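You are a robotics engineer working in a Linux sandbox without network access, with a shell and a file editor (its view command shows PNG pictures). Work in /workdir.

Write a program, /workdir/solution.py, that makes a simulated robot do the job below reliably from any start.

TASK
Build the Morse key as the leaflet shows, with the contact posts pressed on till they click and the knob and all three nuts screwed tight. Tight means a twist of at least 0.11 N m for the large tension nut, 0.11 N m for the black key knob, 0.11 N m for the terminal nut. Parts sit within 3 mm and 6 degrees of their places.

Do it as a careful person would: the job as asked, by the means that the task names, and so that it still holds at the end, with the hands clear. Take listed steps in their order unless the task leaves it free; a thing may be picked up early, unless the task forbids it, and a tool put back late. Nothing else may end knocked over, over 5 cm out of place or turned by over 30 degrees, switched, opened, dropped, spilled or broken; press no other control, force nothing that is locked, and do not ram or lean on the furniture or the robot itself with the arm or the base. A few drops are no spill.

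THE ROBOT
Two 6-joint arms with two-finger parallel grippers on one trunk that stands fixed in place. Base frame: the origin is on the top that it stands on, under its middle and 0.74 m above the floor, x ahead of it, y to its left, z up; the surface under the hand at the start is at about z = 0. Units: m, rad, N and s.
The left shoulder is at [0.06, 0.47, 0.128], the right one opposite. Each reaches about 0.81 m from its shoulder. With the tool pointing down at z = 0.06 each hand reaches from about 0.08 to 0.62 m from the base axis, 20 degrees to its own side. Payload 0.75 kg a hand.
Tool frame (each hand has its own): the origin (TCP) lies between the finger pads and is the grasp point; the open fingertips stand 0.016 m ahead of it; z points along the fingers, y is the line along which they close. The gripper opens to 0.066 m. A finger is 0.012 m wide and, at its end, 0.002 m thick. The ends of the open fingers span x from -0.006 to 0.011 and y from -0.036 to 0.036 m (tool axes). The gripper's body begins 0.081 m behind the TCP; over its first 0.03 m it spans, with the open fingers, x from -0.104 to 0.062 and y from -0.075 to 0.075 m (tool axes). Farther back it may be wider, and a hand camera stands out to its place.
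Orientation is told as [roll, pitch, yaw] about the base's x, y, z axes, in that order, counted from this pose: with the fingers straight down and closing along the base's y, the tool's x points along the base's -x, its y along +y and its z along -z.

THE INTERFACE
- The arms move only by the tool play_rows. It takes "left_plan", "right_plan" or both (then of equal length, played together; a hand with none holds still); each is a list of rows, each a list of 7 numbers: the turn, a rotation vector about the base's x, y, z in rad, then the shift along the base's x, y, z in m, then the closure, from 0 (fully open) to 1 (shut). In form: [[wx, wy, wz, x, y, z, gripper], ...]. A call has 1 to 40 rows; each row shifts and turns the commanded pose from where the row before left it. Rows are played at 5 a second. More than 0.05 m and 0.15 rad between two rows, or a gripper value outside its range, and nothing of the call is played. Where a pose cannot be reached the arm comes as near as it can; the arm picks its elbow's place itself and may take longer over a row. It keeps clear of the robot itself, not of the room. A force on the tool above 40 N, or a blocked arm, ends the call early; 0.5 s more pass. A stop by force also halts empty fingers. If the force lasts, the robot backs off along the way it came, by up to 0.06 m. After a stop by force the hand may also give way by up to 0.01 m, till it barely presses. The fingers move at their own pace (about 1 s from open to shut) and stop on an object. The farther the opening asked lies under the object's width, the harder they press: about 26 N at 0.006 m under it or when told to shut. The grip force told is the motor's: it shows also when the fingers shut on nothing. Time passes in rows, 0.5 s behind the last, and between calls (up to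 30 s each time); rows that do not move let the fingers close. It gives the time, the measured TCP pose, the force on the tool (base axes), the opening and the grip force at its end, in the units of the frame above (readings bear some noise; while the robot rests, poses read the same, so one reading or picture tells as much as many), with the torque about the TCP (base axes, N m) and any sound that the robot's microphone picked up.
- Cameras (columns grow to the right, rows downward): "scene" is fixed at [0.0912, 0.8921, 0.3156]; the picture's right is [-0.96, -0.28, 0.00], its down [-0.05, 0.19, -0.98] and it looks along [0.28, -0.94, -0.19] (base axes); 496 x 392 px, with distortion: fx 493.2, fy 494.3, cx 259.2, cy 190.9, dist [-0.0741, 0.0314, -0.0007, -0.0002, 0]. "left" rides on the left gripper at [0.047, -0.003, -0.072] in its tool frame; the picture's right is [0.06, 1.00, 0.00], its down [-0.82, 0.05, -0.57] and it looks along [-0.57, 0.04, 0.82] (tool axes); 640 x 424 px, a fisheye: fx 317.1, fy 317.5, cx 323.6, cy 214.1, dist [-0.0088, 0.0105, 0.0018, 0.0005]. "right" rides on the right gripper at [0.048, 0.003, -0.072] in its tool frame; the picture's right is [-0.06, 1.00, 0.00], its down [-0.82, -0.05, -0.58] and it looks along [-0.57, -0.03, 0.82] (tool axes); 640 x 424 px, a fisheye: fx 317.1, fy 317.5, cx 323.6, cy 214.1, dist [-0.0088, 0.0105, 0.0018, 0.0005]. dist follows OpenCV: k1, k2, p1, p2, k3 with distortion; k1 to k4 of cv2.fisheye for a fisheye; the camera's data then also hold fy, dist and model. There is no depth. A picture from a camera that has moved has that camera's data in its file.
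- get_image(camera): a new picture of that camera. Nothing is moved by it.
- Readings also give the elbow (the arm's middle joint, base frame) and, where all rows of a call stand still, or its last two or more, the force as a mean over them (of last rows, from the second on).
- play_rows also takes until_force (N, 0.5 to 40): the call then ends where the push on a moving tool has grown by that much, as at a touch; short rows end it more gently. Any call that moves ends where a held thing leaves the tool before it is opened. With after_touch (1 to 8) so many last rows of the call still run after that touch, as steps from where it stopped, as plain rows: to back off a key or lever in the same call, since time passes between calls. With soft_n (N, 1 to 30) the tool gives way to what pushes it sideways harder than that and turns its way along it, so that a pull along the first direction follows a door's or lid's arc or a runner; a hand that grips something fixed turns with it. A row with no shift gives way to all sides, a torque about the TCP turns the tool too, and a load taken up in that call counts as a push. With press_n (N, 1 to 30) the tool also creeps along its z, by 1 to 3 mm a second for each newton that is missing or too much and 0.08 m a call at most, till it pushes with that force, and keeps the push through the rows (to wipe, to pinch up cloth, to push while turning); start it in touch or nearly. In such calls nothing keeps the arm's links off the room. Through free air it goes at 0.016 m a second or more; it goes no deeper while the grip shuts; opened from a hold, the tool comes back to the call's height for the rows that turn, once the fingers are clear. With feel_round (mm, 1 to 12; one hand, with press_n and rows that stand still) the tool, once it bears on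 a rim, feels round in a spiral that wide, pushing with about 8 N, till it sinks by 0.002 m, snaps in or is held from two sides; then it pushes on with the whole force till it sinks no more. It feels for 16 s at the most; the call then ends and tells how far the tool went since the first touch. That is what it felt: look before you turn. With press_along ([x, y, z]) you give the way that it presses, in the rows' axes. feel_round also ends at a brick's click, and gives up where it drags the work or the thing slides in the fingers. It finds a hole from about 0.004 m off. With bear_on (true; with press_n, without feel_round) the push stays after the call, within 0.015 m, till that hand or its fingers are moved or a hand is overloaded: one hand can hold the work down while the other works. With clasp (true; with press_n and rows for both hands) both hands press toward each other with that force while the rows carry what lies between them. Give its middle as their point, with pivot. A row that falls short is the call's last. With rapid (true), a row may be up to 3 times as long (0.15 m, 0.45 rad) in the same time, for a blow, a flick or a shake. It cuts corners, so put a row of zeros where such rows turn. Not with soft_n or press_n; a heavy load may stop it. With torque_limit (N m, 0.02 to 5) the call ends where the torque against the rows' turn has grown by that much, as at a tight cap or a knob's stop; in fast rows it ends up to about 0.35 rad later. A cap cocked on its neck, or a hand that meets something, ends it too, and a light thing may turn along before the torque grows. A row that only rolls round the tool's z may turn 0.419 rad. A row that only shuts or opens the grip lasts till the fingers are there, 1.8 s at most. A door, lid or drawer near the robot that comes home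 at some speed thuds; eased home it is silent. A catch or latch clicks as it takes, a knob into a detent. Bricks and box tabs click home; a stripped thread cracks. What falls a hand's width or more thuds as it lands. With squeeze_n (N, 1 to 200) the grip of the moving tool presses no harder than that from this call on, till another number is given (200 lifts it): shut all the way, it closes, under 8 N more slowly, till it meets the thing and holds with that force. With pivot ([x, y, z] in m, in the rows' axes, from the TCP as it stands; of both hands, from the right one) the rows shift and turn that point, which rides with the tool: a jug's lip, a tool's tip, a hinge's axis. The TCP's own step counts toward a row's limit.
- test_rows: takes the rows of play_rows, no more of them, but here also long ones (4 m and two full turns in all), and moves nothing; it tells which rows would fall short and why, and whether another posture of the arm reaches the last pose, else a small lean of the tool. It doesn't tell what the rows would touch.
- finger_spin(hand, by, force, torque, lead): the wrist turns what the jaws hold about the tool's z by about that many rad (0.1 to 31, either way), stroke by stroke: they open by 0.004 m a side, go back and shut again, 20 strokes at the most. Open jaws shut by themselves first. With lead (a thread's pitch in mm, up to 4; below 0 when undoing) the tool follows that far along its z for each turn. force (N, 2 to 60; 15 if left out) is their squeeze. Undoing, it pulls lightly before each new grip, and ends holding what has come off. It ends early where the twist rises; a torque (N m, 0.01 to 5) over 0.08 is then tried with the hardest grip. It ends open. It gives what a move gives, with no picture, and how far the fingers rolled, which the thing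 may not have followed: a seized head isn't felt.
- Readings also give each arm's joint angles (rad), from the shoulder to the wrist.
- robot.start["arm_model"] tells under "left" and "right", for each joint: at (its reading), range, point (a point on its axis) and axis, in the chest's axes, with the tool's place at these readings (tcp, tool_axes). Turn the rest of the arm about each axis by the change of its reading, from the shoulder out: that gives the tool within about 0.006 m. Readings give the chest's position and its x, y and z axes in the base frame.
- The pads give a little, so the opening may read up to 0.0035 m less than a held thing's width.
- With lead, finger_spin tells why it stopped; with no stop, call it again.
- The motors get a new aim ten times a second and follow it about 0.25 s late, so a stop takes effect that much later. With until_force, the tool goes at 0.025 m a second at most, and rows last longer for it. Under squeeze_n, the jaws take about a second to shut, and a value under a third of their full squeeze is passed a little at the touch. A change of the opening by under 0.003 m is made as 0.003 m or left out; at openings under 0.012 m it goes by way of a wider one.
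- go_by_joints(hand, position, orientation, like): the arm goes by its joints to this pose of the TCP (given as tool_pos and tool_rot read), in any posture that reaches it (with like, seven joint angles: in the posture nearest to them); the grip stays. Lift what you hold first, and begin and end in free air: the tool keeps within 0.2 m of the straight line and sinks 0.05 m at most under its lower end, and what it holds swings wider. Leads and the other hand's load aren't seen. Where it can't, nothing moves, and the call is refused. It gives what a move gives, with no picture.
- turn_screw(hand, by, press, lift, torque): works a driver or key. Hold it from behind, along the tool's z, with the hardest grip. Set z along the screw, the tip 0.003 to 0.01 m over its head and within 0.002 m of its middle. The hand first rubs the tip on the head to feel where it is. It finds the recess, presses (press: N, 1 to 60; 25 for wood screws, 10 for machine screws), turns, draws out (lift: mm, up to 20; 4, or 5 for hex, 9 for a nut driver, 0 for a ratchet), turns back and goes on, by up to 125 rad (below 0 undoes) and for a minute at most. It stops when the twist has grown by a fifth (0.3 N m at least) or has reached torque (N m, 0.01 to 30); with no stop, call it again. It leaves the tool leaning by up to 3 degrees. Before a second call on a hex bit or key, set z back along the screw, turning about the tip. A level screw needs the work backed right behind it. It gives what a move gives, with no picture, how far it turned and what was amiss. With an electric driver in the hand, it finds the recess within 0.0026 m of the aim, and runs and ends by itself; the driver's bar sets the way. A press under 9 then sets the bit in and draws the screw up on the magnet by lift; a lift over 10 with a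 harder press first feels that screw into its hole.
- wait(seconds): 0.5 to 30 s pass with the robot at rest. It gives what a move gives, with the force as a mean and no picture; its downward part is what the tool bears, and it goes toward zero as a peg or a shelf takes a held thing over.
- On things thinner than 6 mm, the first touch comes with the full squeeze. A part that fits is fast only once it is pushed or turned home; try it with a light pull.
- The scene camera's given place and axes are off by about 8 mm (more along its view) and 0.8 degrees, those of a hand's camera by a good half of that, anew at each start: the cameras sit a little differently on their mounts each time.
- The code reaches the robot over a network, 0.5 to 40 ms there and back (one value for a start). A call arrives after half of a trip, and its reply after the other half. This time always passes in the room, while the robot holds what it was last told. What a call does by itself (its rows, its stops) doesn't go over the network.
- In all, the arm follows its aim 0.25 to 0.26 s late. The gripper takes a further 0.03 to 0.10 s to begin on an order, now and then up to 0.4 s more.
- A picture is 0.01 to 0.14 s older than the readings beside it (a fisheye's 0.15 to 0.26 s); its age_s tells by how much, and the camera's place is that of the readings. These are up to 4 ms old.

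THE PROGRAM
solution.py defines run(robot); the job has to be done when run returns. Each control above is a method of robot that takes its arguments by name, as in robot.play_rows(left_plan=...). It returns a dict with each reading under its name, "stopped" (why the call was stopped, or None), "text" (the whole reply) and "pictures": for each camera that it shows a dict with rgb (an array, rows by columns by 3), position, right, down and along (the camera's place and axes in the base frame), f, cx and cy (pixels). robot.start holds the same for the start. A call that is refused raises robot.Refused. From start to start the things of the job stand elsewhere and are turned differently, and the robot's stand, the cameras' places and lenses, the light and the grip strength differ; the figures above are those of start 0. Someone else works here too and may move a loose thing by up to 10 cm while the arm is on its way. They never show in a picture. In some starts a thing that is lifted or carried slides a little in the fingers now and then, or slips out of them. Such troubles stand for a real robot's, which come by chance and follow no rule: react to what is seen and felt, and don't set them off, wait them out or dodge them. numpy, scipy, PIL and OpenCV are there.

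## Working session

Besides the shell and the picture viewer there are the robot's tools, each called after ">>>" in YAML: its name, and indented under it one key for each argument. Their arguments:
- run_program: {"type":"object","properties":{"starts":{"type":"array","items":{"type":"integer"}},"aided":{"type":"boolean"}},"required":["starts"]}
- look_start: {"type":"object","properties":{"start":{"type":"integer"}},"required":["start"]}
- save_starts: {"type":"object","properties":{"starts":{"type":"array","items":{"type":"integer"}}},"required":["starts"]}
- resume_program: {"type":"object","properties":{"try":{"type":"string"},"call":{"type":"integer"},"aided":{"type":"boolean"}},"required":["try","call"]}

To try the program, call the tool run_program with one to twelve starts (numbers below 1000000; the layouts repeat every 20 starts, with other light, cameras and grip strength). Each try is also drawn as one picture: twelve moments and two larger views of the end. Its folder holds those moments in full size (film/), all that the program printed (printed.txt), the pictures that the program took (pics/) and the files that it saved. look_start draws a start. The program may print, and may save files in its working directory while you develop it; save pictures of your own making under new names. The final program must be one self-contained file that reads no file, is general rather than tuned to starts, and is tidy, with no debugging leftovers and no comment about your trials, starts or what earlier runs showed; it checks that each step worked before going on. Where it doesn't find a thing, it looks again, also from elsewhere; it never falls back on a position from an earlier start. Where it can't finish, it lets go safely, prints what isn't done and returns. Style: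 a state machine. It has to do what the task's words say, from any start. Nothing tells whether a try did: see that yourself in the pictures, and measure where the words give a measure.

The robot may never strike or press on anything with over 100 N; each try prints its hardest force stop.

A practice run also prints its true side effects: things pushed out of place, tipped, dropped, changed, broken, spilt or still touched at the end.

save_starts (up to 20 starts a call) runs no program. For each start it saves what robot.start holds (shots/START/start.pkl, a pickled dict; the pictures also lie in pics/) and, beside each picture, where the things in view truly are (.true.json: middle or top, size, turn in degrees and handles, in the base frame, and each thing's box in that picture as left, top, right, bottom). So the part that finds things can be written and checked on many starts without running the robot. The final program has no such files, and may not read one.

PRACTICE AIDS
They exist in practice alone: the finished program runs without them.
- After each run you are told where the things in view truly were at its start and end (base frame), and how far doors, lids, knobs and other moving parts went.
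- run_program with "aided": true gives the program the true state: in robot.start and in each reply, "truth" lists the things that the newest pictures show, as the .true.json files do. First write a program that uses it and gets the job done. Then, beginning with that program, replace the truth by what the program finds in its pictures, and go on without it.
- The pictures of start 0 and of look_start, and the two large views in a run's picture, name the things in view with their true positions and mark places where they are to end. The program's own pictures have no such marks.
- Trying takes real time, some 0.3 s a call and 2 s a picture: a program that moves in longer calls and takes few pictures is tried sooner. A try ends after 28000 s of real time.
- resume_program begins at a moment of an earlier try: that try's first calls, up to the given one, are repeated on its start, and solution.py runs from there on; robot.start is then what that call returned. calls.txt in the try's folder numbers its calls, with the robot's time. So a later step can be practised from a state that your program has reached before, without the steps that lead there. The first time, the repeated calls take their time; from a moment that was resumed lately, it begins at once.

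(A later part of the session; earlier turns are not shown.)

View /workdir/tmp/leaf0.png

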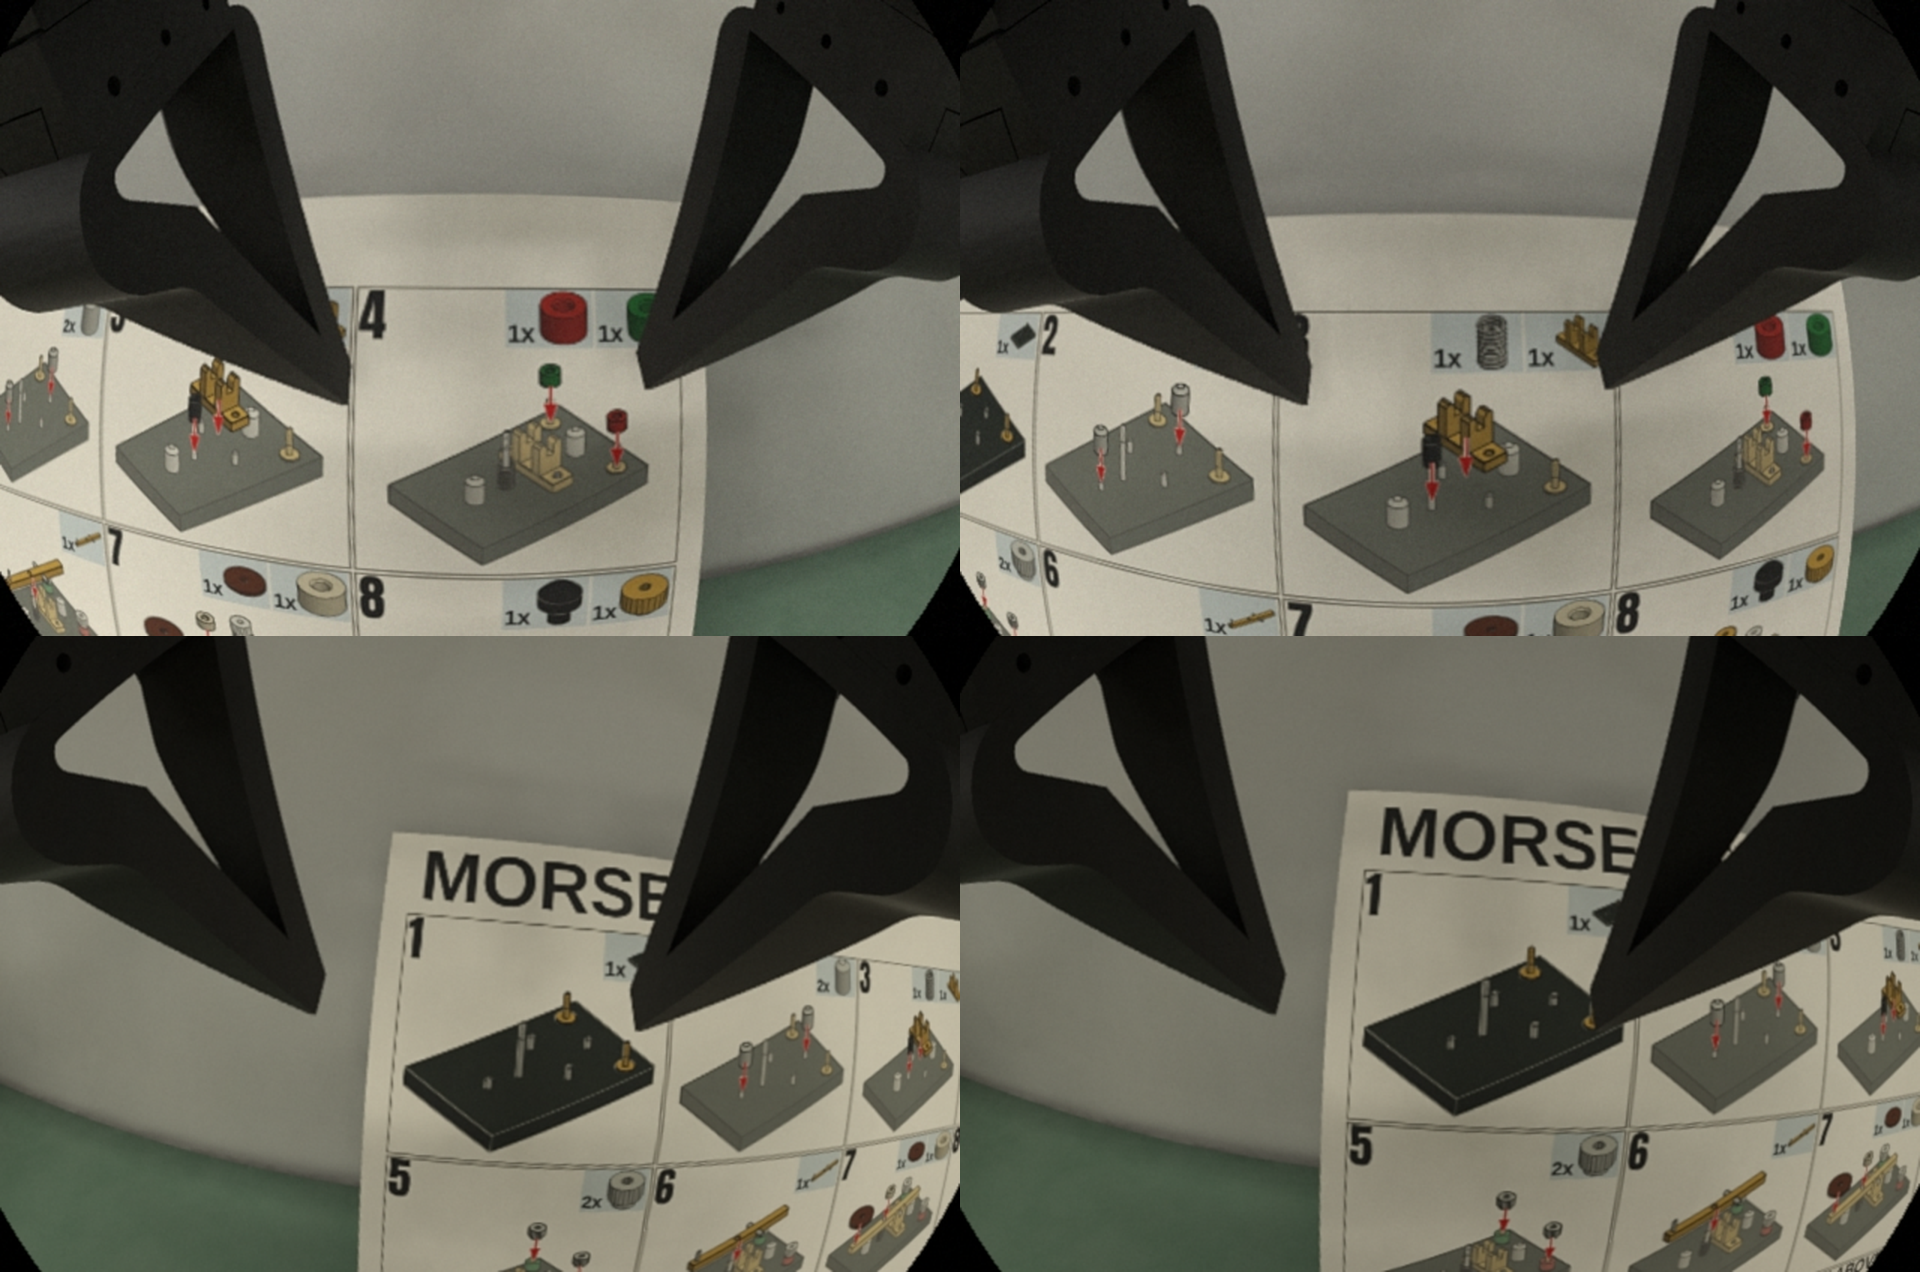

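View /workdir/tmp/leaf1.png

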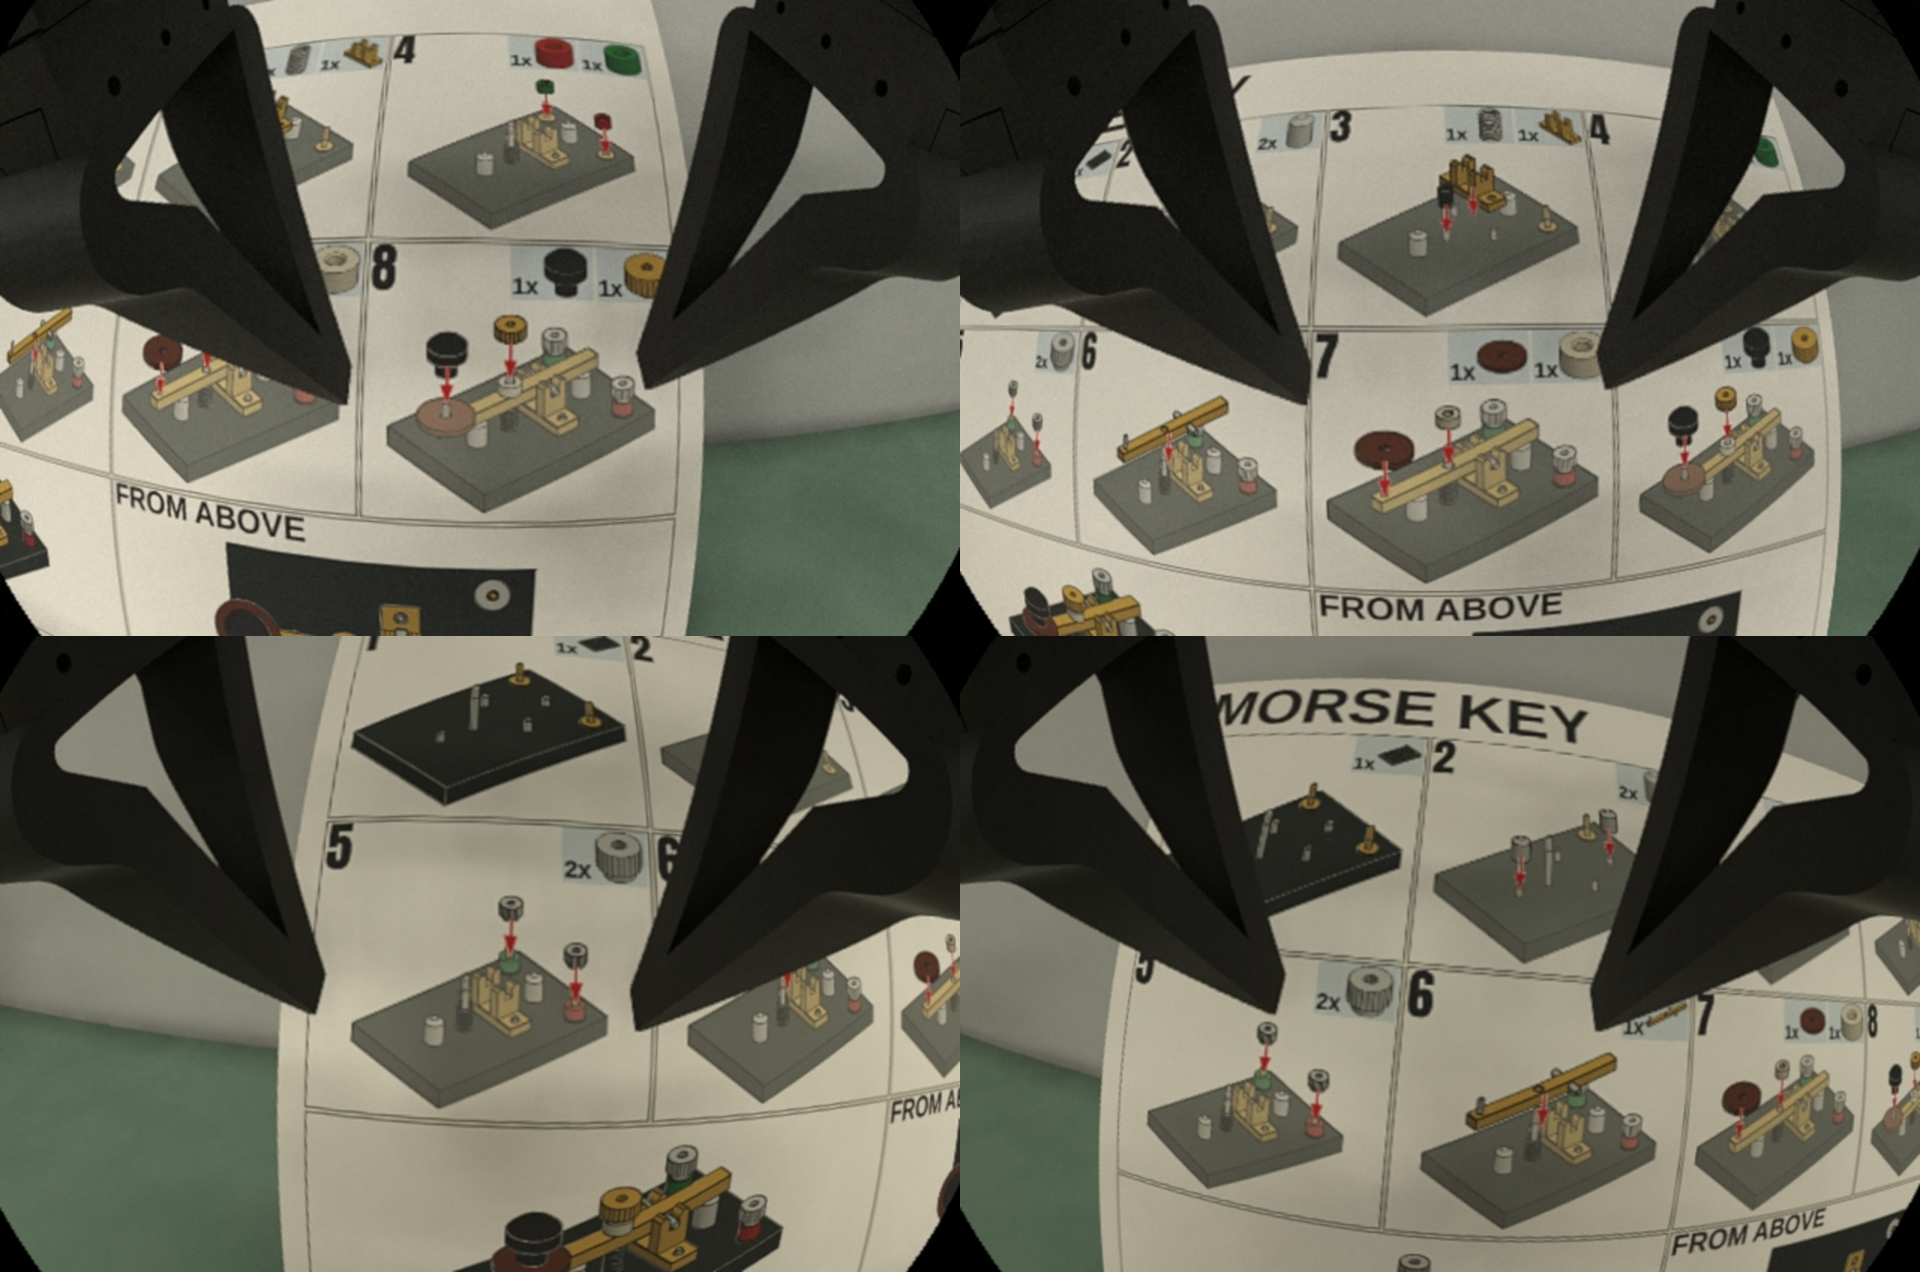

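View /workdir/tmp/leaf2.png

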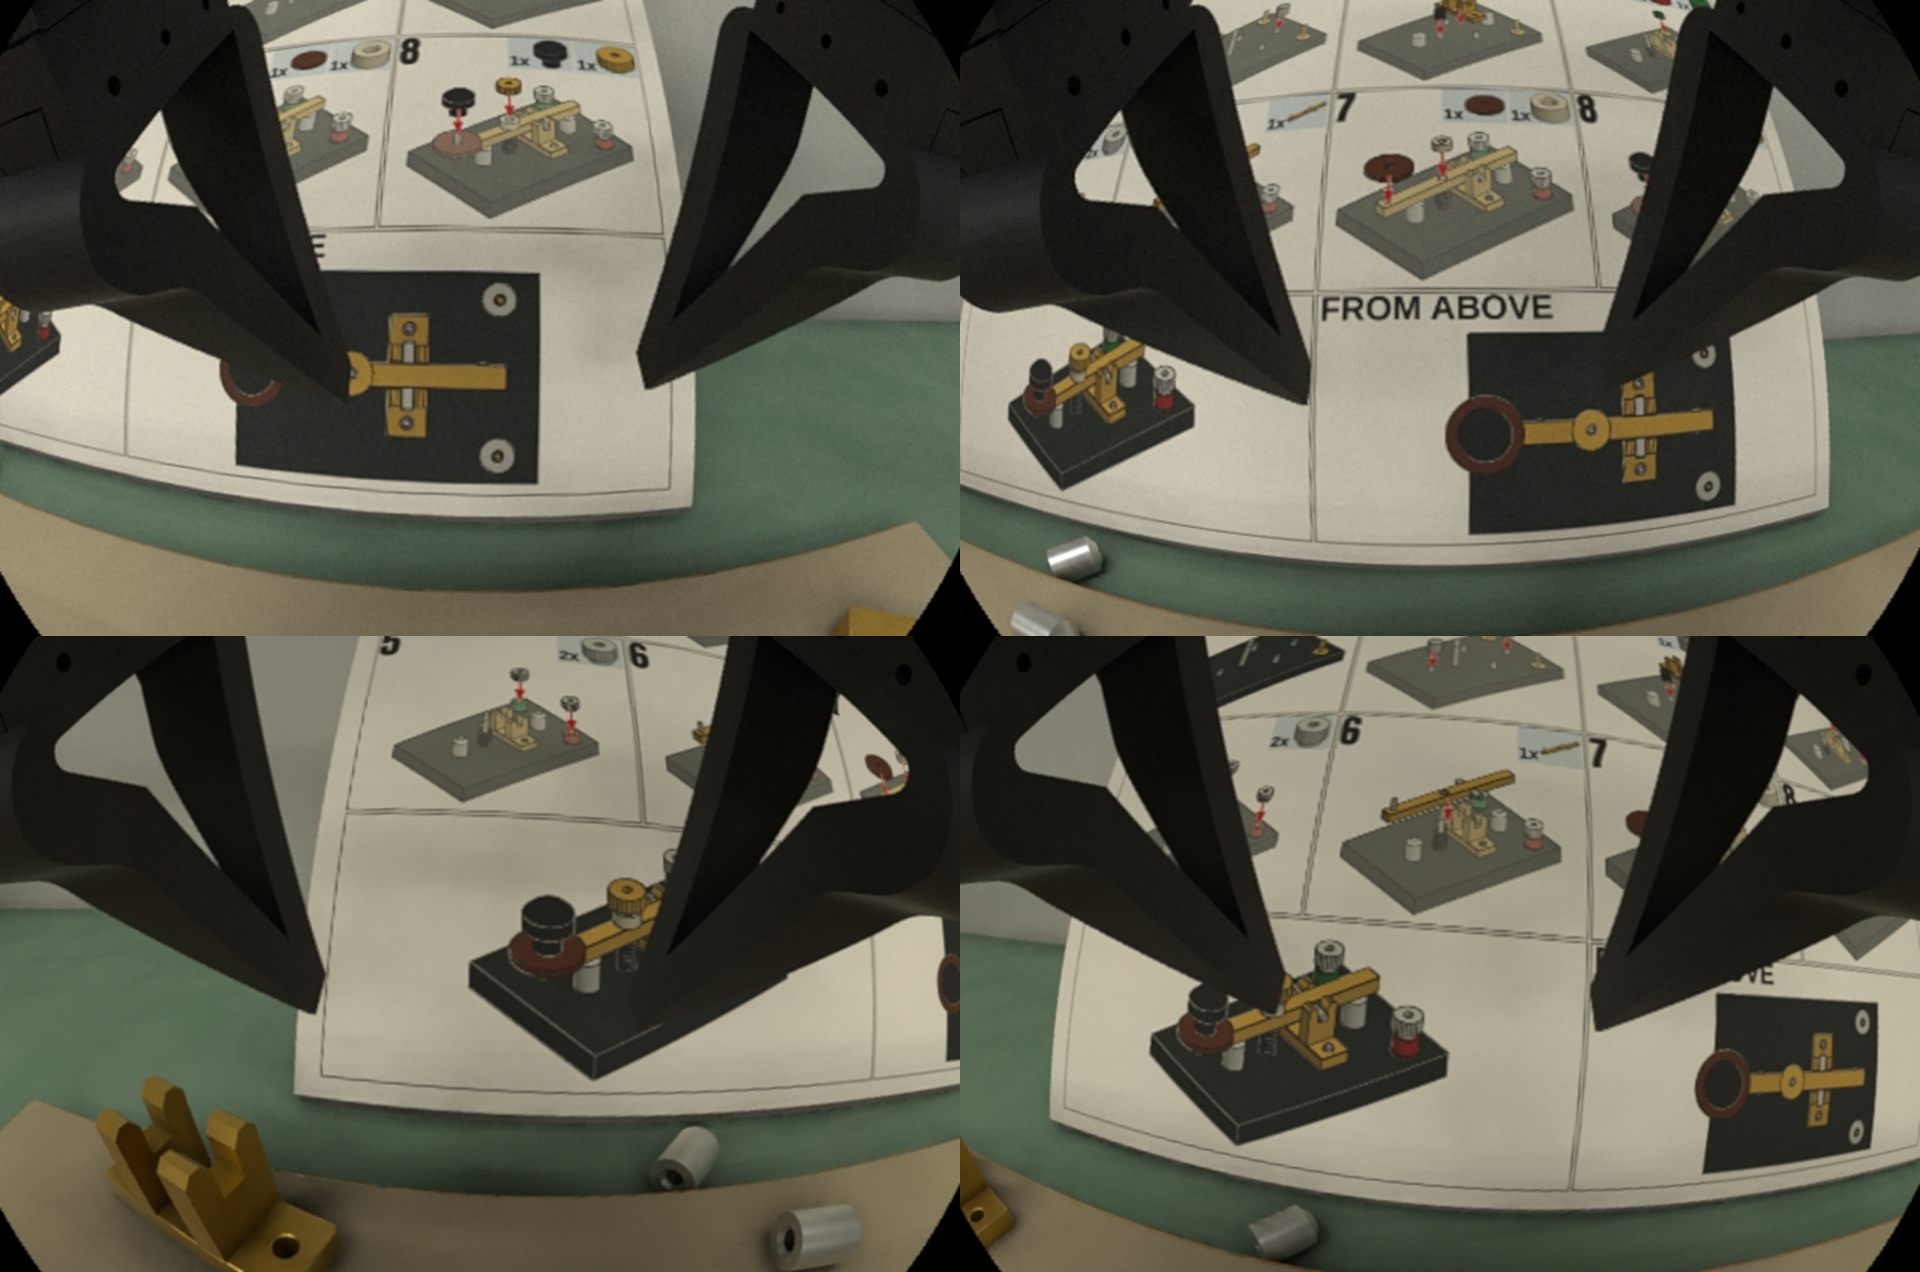

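View /workdir/tmp/leaf3.png

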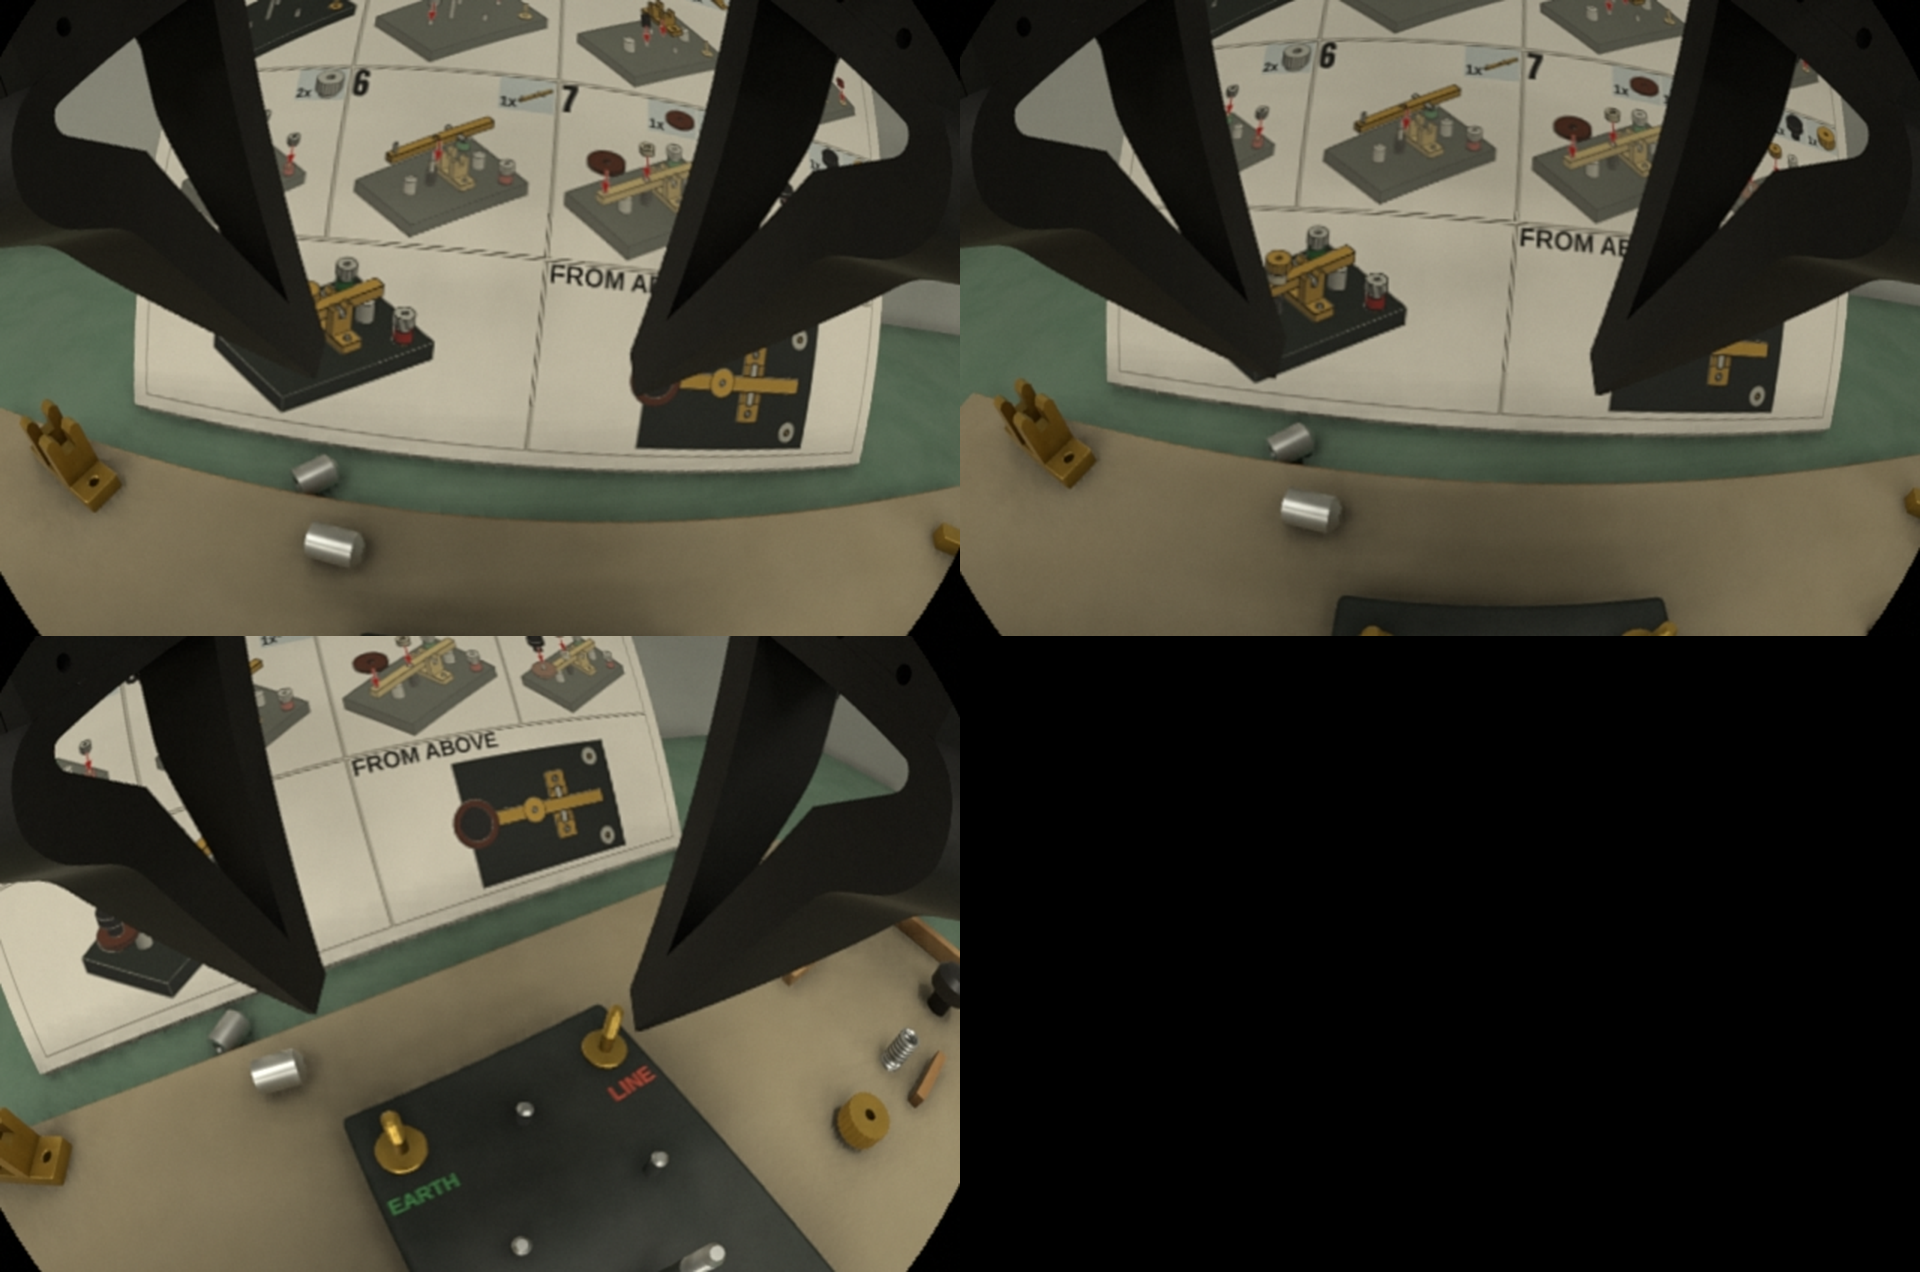

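```bash
cd /workdir; head -c 3500 runs/003_start1/printed.txt; python3 -c "
import pickle, numpy as np
np.set_printoptions(precision=4,suppress=True,linewidth=200)
from scipy.spatial.transform import Rotation as Rot
for s in range(20):
    d=pickle.load(open(f'shots/{s}/start.pkl','rb'))
    out=[]
    for h in ['left','right']:
        p=d['pictures'][h]
        R=Rot.from_euler('xyz',d[h+'_tool_rot']).as_matrix()@np.diag([-1.,1,-1])
        print(s,h,R.T@(p['position']-d[h+'_tool_pos']),R.T@p['along'],p['f'],p['cx'],p['cy'],p['dist'],p['rgb'].shape,p['model'],d['arm_model'][h]['point'][1],d[h+'_finger_gap'])
"
```

```text
[{'name': 'brass bearing cradle', 'centre': [0.438, 0.136, 0.027], 'size': [0.06, 0.02, 0.033], 'yaw': 74.0, 'tilt': 0, 'foot_top_z': [0.01, 0.043]}, {'name': 'coil spring', 'centre': [0.297, -0.236, 0.02], 'size': [0.012, 0.012, 0.02], 'yaw': 11.0, 'tilt': 0, 'foot_top_z': [0.01, 0.03]}, {'name': 'brass key lever', 'centre': [0.388, -0.361, 0.022], 'size': [0.034, 0.14, 0.024], 'yaw': -32.0, 'tilt': 0, 'foot_top_z': [0.01, 0.034]}, {'name': 'white bush', 'centre': [0.165, -0.109, 0.007], 'size': [0.016, 0.016, 0.008], 'yaw': 104.0, 'tilt': 90, 'foot_top_z': [-0.003, 0.018]}, {'name': 'brown finger plate', 'centre': [0.38, -0.31, 0.02], 'size': [0.04, 0.04, 0.004], 'yaw': -90.0, 'tilt': 0, 'foot_top_z': [0.018, 0.023]}, {'name': 'green collar', 'centre': [0.398, 0.213, 0.015], 'size': [0.015, 0.015, 0.01], 'yaw': -169.0, 'tilt': 0, 'foot_top_z': [0.01, 0.02]}, {'name': 'red collar', 'centre': [0.199, -0.28, 0.015], 'size': [0.015, 0.015, 0.01], 'yaw': -31.0, 'tilt': 0, 'foot_top_z': [0.01, 0.02]}, {'name': 'contact post', 'centre': [0.433, -0.002, 0.017], 'size': [0.014, 0.014, 0.02], 'yaw': -95.0, 'tilt': 91, 'foot_top_z': [0.01, 0.024]}, {'name': 'contact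 post', 'centre': [0.472, 0.018, 0.007], 'size': [0.014, 0.014, 0.02], 'yaw': -135.0, 'tilt': 90, 'foot_top_z': [-0.002, 0.016]}, {'name': 'large tension nut', 'centre': [0.292, -0.185, 0.017], 'size': [0.022, 0.021, 0.013], 'yaw': 28.0, 'tilt': 0, 'foot_top_z': [0.01, 0.023]}, {'name': 'black key knob', 'centre': [0.29, -0.31, 0.024], 'size': [0.027, 0.027, 0.028], 'yaw': -90.0, 'tilt': 0, 'foot_top_z': [0.01, 0.039]}, {'name': 'terminal nut', 'centre': [0.193, -0.031, 0.017], 'size': [0.017, 0.016, 0.013], 'yaw': -147.0, 'tilt': 0, 'foot_top_z': [0.01, 0.023]}, {'name': 'terminal nut', 'centre': [0.217, 0.188, 0.017], 'size': [0.017, 0.016, 0.013], 'yaw': 117.0, 'tilt': 0, 'foot_top_z': [0.01, 0.023]}, {'name': 'morse key base', 'centre': [0.32, -0.07, 0.043], 'size': [0.104, 0.156, 0.065], 'yaw': -90.0, 'tilt': 0, 'foot_top_z': [0.01, 0.075]}, {'name': 'beige job board', 'centre': [0.32, -0.07, 0.012], 'size': [0.6, 0.28, 0.024], 'yaw': -90.0, 'tilt': 0, 'foot_top_z': [0.0, 0.024]}, {'name': 'morse key leaflet', 'centre': [0.589, -0.074, 0.133], 'size': [0.42, 0.193, 0.265], 'yaw': -90.0, 'tilt': 0, 'foot_top_z': [0.0, 0.265]}]
go left [0.3, 0.3, 0.25] [0, 0, 0] 2.413029909133911 ['stopped', 'text', 'clock', 'left_tool_pos', 'left_tool_rot', 'left_ft_force', 'left_mean force', 'left_torque', 'left_finger_gap', 'left_grasp_force', 'left_joint angles', 'left_elbow', 'right_tool_pos', 'right_tool_rot', 'right_ft_force', 'right_mean force', 'right_torque', 'right_finger_gap', 'right_grasp_force', 'right_joint angles', 'right_elbow', "left joints allow a turn about the tool's z of", 'chest position', 'chest axes', 'truth', 'pictures'] []
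clock: 2.7
left_tool_pos: [0.3015, 0.2997, 0.2532]
left_tool_rot: [-0.004, 0.004, 0.0]
left_ft_force: [10.3, -9.0, 5.5]
left_mean force: [9.49, -8.07, 5.36]
left_torque: [0.05, -0.11, 0.02]
left_finger_gap: 0.0659
left_grasp_force: 0.0
left_joint angles: [0.611, -0.208, 0.0, 1.716, 0.005, 1.635, 0.611]
left_elbow: [0.0568, 0.4719, 0.4339]
right_tool_pos: [0.3248, -0.2642, 0.2828]
right_tool_rot: [-0.009, 0.011, 0.0]
right_ft_force: [-0.5, 0.6, -0.6]
right_mean force: [-0.24, -0.05, -0.83]
right_torque: [0.09, -0.28, -0.01]
right_finger_gap: 0.0659
right_grasp_force: 0.0
right_joint angles: [0.66, -0.058, 0.0, 1.456, 0.0, 1.758, 0.66]
right_elbow: [0.0930 left [ 0.0476 -0.003  -0.0714] [-0.5726  0.0353  0.8191] 317.1 323.6 214.1 [-0.0088  0.0105  0.0018  0.0005] (424, 640, 3) fisheye [0.06, 0.47, 0.0] 0.066
0 right [ 0.0479  0.0026 -0.0709] [-0.5735 -0.0351  0.8185] 317.1 323.6 214.1 [-0.0088  0.0105  0.0018  0.0005] (424, 640, 3) fisheye [0.06, -0.47, 0.0] 0.066
1 left [ 0.0476 -0.0027 -0.0712] [-0.5753  0.0351  0.8172] 317.1 323.6 214.1 [-0.0088  0.0105  0.0018  0.0005] (424, 640, 3) fisheye [0.06, 0.47, 0.0] 0.0659
1 right [ 0.0476  0.0025 -0.0711] [-0.5747 -0.034   0.8176] 317.1 323.6 214.1 [-0.0088  0.0105  0.0018  0.0005] (424, 640, 3) fisheye [0.06, -0.47, 0.0] 0.0659
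2 left [ 0.0473 -0.003  -0.0715] [-0.5732  0.0364  0.8185] 317.1 323.6 214.1 [-0.0088  0.0105  0.0018  0.0005] (424, 640, 3) fisheye [0.06, 0.47, 0.0] 0.066
2 right [ 0.0472  0.0031 -0.071 ] [-0.5738 -0.0335  0.8183] 317.1 323.6 214.1 [-0.0088  0.0105  0.0018  0.0005] (424, 640, 3) fisheye [0.06, -0.47, 0.0] 0.066
3 left [ 0.0474 -0.0032 -0.0714] [-0.5735  0.0338  0.8185] 317.1 323.6 214.1 [-0.0088  0.0105  0.0018  0.0005] (424, 640, 3) fisheye [0.06, 0.47, 0.0] 0.0661
3 right [ 0.0472  0.0032 -0.071 ] [-0.5734 -0.0344  0.8186] 317.1 323.6 214.1 [-0.0088  0.0105  0.0018  0.0005] (424, 640, 3) fisheye [0.06, -0.47, 0.0] 0.0661
4 left [ 0.0476 -0.0029 -0.0716] [-0.575   0.0345  0.8174] 317.1 323.6 214.1 [-0.0088  0.0105  0.0018  0.0005] (424, 640, 3) fisheye [0.06, 0.47, 0.0] 0.066
4 right [ 0.0478  0.0027 -0.0708] [-0.5735 -0.0357  0.8184] 317.1 323.6 214.1 [-0.0088  0.0105  0.0018  0.0005] (424, 640, 3) fisheye [0.06, -0.47, 0.0] 0.066
5 left [ 0.0478 -0.0029 -0.0717] [-0.5738  0.0338  0.8184] 317.1 323.6 214.1 [-0.0088  0.0105  0.0018  0.0005] (424, 640, 3) fisheye [0.06, 0.47, 0.0] 0.066
5 right [ 0.0481  0.0028 -0.0708] [-0.5746 -0.0359  0.8176] 317.1 323.6 214.1 [-0.0088  0.0105  0.0018  0.0005] (424, 640, 3) fisheye [0.06, -0.47, 0.0] 0.066
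6 left [ 0.0476 -0.003  -0.0714] [-0.5738  0.0341  0.8182] 317.1 323.6 214.1 [-0.0088  0.0105  0.0018  0.0005] (424, 640, 3) fisheye [0.06, 0.47, 0.0] 0.0661
6 right [ 0.0474  0.003  -0.0714] [-0.5744 -0.0341  0.8179] 317.1 323.6 214.1 [-0.0088  0.0105  0.0018  0.0005] (424, 640, 3) fisheye [0.06, -0.47, 0.0] 0.0661
7 left [ 0.0476 -0.0032 -0.0714] [-0.5753  0.0337  0.8173] 317.1 323.6 214.1 [-0.0088  0.0105  0.0018  0.0005] (424, 640, 3) fisheye [0.06, 0.47, 0.0] 0.0659
7 right [ 0.0475  0.0026 -0.0713] [-0.5756 -0.0346  0.8171] 317.1 323.6 214.1 [-0.0088  0.0105  0.0018  0.0005] (424, 640, 3) fisheye [0.06, -0.47, 0.0] 0.0659
8 left [ 0.0477 -0.0029 -0.0716] [-0.5732  0.0367  0.8185] 317.1 323.6 214.1 [-0.0088  0.0105  0.0018  0.0005] (424, 640, 3) fisheye [0.06, 0.47, 0.0] 0.066
8 right [ 0.0473  0.0029 -0.0712] [-0.5746 -0.0329  0.8178] 317.1 323.6 214.1 [-0.0088  0.0105  0.0018  0.0005] (424, 640, 3) fisheye [0.06, -0.47, 0.0] 0.066
9 left [ 0.0476 -0.0027 -0.0713] [-0.5738  0.0343  0.8183] 317.1 323.6 214.1 [-0.0088  0.0105  0.0018  0.0005] (424, 640, 3) fisheye [0.06, 0.47, 0.0] 0.066
9 right [ 0.0476  0.0034 -0.071 ] [-0.5724 -0.0345  0.8192] 317.1 323.6 214.1 [-0.0088  0.0105  0.0018  0.0005] (424, 640, 3) fisheye [0.06, -0.47, 0.0] 0.066
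10 left [ 0.0472 -0.0029 -0.0712] [-0.5727  0.0357  0.819 ] 317.1 323.6 214.1 [-0.0088  0.0105  0.0018  0.0005] (424, 640, 3) fisheye [0.06, 0.47, 0.0] 0.0659
10 right [ 0.0473  0.0031 -0.0708] [-0.5728 -0.0332  0.819 ] 317.1 323.6 214.1 [-0.0088  0.0105  0.0018  0.0005] (424, 640, 3) fisheye [0.06, -0.47, 0.0] 0.0659
11 left [ 0.0477 -0.0029 -0.0713] [-0.574   0.0334  0.8181] 317.1 323.6 214.1 [-0.0088  0.0105  0.0018  0.0005] (424, 640, 3) fisheye [0.06, 0.47, 0.0] 0.066
11 right [ 0.0478  0.0029 -0.071 ] [-0.5745 -0.0333  0.8178] 317.1 323.6 214.1 [-0.0088  0.0105  0.0018  0.0005] (424, 640, 3) fisheye [0.06, -0.47, 0.0] 0.066
12 left [ 0.0474 -0.0032 -0.0717] [-0.5732  0.0353  0.8187] 317.1 323.6 214.1 [-0.0088  0.0105  0.0018  0.0005] (424, 640, 3) fisheye [0.06, 0.47, 0.0] 0.0661
12 right [ 0.0474  0.0025 -0.0711] [-0.5742 -0.0345  0.818 ] 317.1 323.6 214.1 [-0.0088  0.0105  0.0018  0.0005] (424, 640, 3) fisheye [0.06, -0.47, 0.0] 0.0661
13 left [ 0.0478 -0.003  -0.0713] [-0.5745  0.0337  0.8178] 317.1 323.6 214.1 [-0.0088  0.0105  0.0018  0.0005] (424, 640, 3) fisheye [0.06, 0.47, 0.0] 0.0659
13 right [ 0.0471  0.0027 -0.0711] [-0.5733 -0.0346  0.8186] 317.1 323.6 214.1 [-0.0088  0.0105  0.0018  0.0005] (424, 640, 3) fisheye [0.06, -0.47, 0.0] 0.0659
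14 left [ 0.0476 -0.0031 -0.0716] [-0.5719  0.0361  0.8196] 317.1 323.6 214.1 [-0.0088  0.0105  0.0018  0.0005] (424, 640, 3) fisheye [0.06, 0.47, 0.0] 0.066
14 right [ 0.0468  0.003  -0.0713] [-0.5717 -0.0327  0.8198] 317.1 323.6 214.1 [-0.0088  0.0105  0.0018  0.0005] (424, 640, 3) fisheye [0.06, -0.47, 0.0] 0.066
15 left [ 0.0475 -0.0028 -0.0714] [-0.5732  0.0352  0.8187] 317.1 323.6 214.1 [-0.0088  0.0105  0.0018  0.0005] (424, 640, 3) fisheye [0.06, 0.47, 0.0] 0.0661
15 right [ 0.0478  0.0031 -0.0712] [-0.5732 -0.0339  0.8187] 317.1 323.6 214.1 [-0.0088  0.0105  0.0018  0.0005] (424, 640, 3) fisheye [0.06, -0.47, 0.0] 0.0661
16 left [ 0.0474 -0.003  -0.0714] [-0.5742  0.0364  0.8179] 317.1 323.6 214.1 [-0.0088  0.0105  0.0018  0.0005] (424, 640, 3) fisheye [0.06, 0.47, 0.0] 0.066
16 right [ 0.0473  0.0032 -0.0713] [-0.5745 -0.0339  0.8178] 317.1 323.6 214.1 [-0.0088  0.0105  0.0018  0.0005] (424, 640, 3) fisheye [0.06, -0.47, 0.0] 0.066
17 left [ 0.0473 -0.0026 -0.0714] [-0.5736  0.0361  0.8183] 317.1 323.6 214.1 [-0.0088  0.0105  0.0018  0.0005] (424, 640, 3) fisheye [0.06, 0.47, 0.0] 0.0661
17 right [ 0.0479  0.0031 -0.0712] [-0.5743 -0.033   0.8179] 317.1 323.6 214.1 [-0.0088  0.0105  0.0018  0.0005] (424, 640, 3) fisheye [0.06, -0.47, 0.0] 0.0661
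18 left [ 0.0475 -0.0028 -0.0714] [-0.5724  0.0337  0.8193] 317.1 323.6 214.1 [-0.0088  0.0105  0.0018  0.0005] (424, 640, 3) fisheye [0.06, 0.47, 0.0] 0.066
18 right [ 0.0479  0.0031 -0.0709] [-0.5728 -0.0357  0.8189] 317.1 323.6 214.1 [-0.0088  0.0105  0.0018  0.0005] (424, 640, 3) fisheye [0.06, -0.47, 0.0] 0.066
19 left [ 0.0475 -0.003  -0.0717] [-0.5739  0.0349  0.8182] 317.1 323.6 214.1 [-0.0088  0.0105  0.0018  0.0005] (424, 640, 3) fisheye [0.06, 0.47, 0.0] 0.0661
19 right [ 0.048   0.0024 -0.0707] [-0.5739 -0.0342  0.8183] 317.1 323.6 214.1 [-0.0088  0.0105  0.0018  0.0005] (424, 640, 3) fisheye [0.06, -0.47, 0.0] 0.0661
```

```bash
mkdir -p /workdir/dev /workdir/src; cd /workdir; cat > dev/devlib.py <<'EOF'
"""Development helpers: a logging wrapper and plain motion."""
import numpy as np, time, pickle, cv2
from scipy.spatial.transform import Rotation as Rot
R0=np.diag([-1.,1.,-1.])
def rot(v): return Rot.from_rotvec(v).as_matrix()
def logr(R): return Rot.from_matrix(R).as_rotvec()
def pose(r,h):
    return np.array(r[h+'_tool_pos'],float), Rot.from_euler('xyz',r[h+'_tool_rot']).as_matrix()@R0
def ori(yaw=0,lean=0,side=0):
    """yaw about z; lean>0: fingers point toward the view's far side."""
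    return rot([0,0,yaw])@rot([0,-lean,0])@rot([side,0,0])@R0
class Logged:
    def __init__(s,robot):
        s._r=robot; s.start=robot.start; s.Refused=robot.Refused; s.log=[]; s.tag=''
        s._add('start',{},robot.start,0)
    def _add(s,name,kw,r,dt):
        q={k:v for k,v in r.items() if k not in('pictures',)}
        q['pictures']={c:{a:(cv2.imencode('.png',b,[cv2.IMWRITE_PNG_COMPRESSION,1])[1].tobytes() if a=='rgb' else b) for a,b in p.items()} for c,p in r['pictures'].items()}
        s.log.append(dict(name=name,kw=kw,r=q,dt=dt,tag=s.tag))
    def __getattr__(s,name):
        f=getattr(s._r,name)
        def g(**kw):
            t=time.time(); r=f(**kw); s._add(name,kw,r,time.time()-t); return r
        return g
    def save(s,fn='log.pkl'):
        pickle.dump(s.log,open(fn,'wb'))
def load(run):
    log=pickle.load(open(run+'/log.pkl','rb'))
    for e in log:
        for p in e['r']['pictures'].values():
            p['rgb']=cv2.imdecode(np.frombuffer(p['rgb'],np.uint8),cv2.IMREAD_COLOR)
    return log
class Hand:
    def __init__(s,robot,h):
        s.robot=robot; s.h=h; s.r=robot.start; s.cp,s.cR=pose(s.r,h); s.g=0.0
    @property
    def p(s): return pose(s.r,s.h)[0]
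    @property
    def R(s): return pose(s.r,s.h)[1]
    def play(s,rows,**kw):
        s.r=s.robot.play_rows(**{s.h+'_plan':[[float(x) for x in r] for r in rows]},**kw); return s.r
    def go(s,p,R=None,g=None,step=0.04,rest=0,**kw):
        if g is not None: s.g=g
        p0,Ra=s.p,s.R
        if R is None: R=Ra
        w=logr(R@Ra.T); d=np.array(p)-p0
        n=int(max(1,np.ceil(np.linalg.norm(d)/step),np.ceil(np.linalg.norm(w)/0.14)))
        return s.play([list(w/n)+list(d/n)+[s.g]]*n+[[0]*6+[s.g]]*rest,**kw)
    def grip(s,g,**kw):
        s.g=g; return s.play([[0]*6+[g]],**kw)
    def pic(s):
        return s.robot.get_image(camera=s.h)
def things(r,name): return [t for t in r['truth'] if t['name']==name]
EOF
cat > solution.py <<'EOF'
import sys; sys.path.insert(0,'/workdir/dev')
from devlib import *
import os
def run(robot):
    t0=time.time(); print(os.getcwd(),t0)
    robot=Logged(robot)
    try: body(robot)
    finally: robot.save(); print('real',t0,time.time()-t0)
def body(robot):
    b=np.array(things(robot.start,'morse key base')[0]['centre'])
    L,Rr=Hand(robot,'left'),Hand(robot,'right')
    H,O=(Rr,L) if b[1]<0 else (L,Rr); sg=-1 if b[1]<0 else 1
    O.go([0.25,-sg*0.35,0.25],ori())
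    H.go([b[0],b[1]+sg*0.05,0.18],ori())
    robot.tag='base'
    for yaw,lean,dx,dy,z in [(0,0,0.03,0,0.14),(0,0,0.05,0,0.10),(0,0.3,0.05,0,0.10),(0,-0.3,0.0,0.03,0.10),(0.8,0,0.02,0.0,0.10),(1.57,0,0.0,0.02,0.10),(1.57,0.4,0,0.0,0.10),(0,0,0,0,0.10),(-0.8,0,0.02,0,0.10),(-1.57,0,0,0.02,0.10),(-1.57,0.0,0.03,0.02,0.10),(-0.8,0.5,0.02,0,0.10),(0,0.6,0.0,0,0.10),(0,0,0.03,0,0.14)]:
        H.go([b[0]+dx,b[1]+sg*dy,z],ori(-sg*yaw,lean),rest=1); H.pic()
    robot.tag='steps'
    H.go([b[0],b[1],0.11],ori())
    for k in range(3): H.play([[0]*7])
    for ax in range(3):
        for d in [1]*6+[-1]*8:
            v=[0.]*7; v[3+ax]=d*0.001
            H.play([v])
    robot.tag='fingers'
    H.go([b[0],b[1]+sg*0.12,0.16],ori(0,-0.3))
    for g in [0,0.5,0.75,1.0]:
        H.grip(g); H.pic()
EOF
```

```text
(no output)
```

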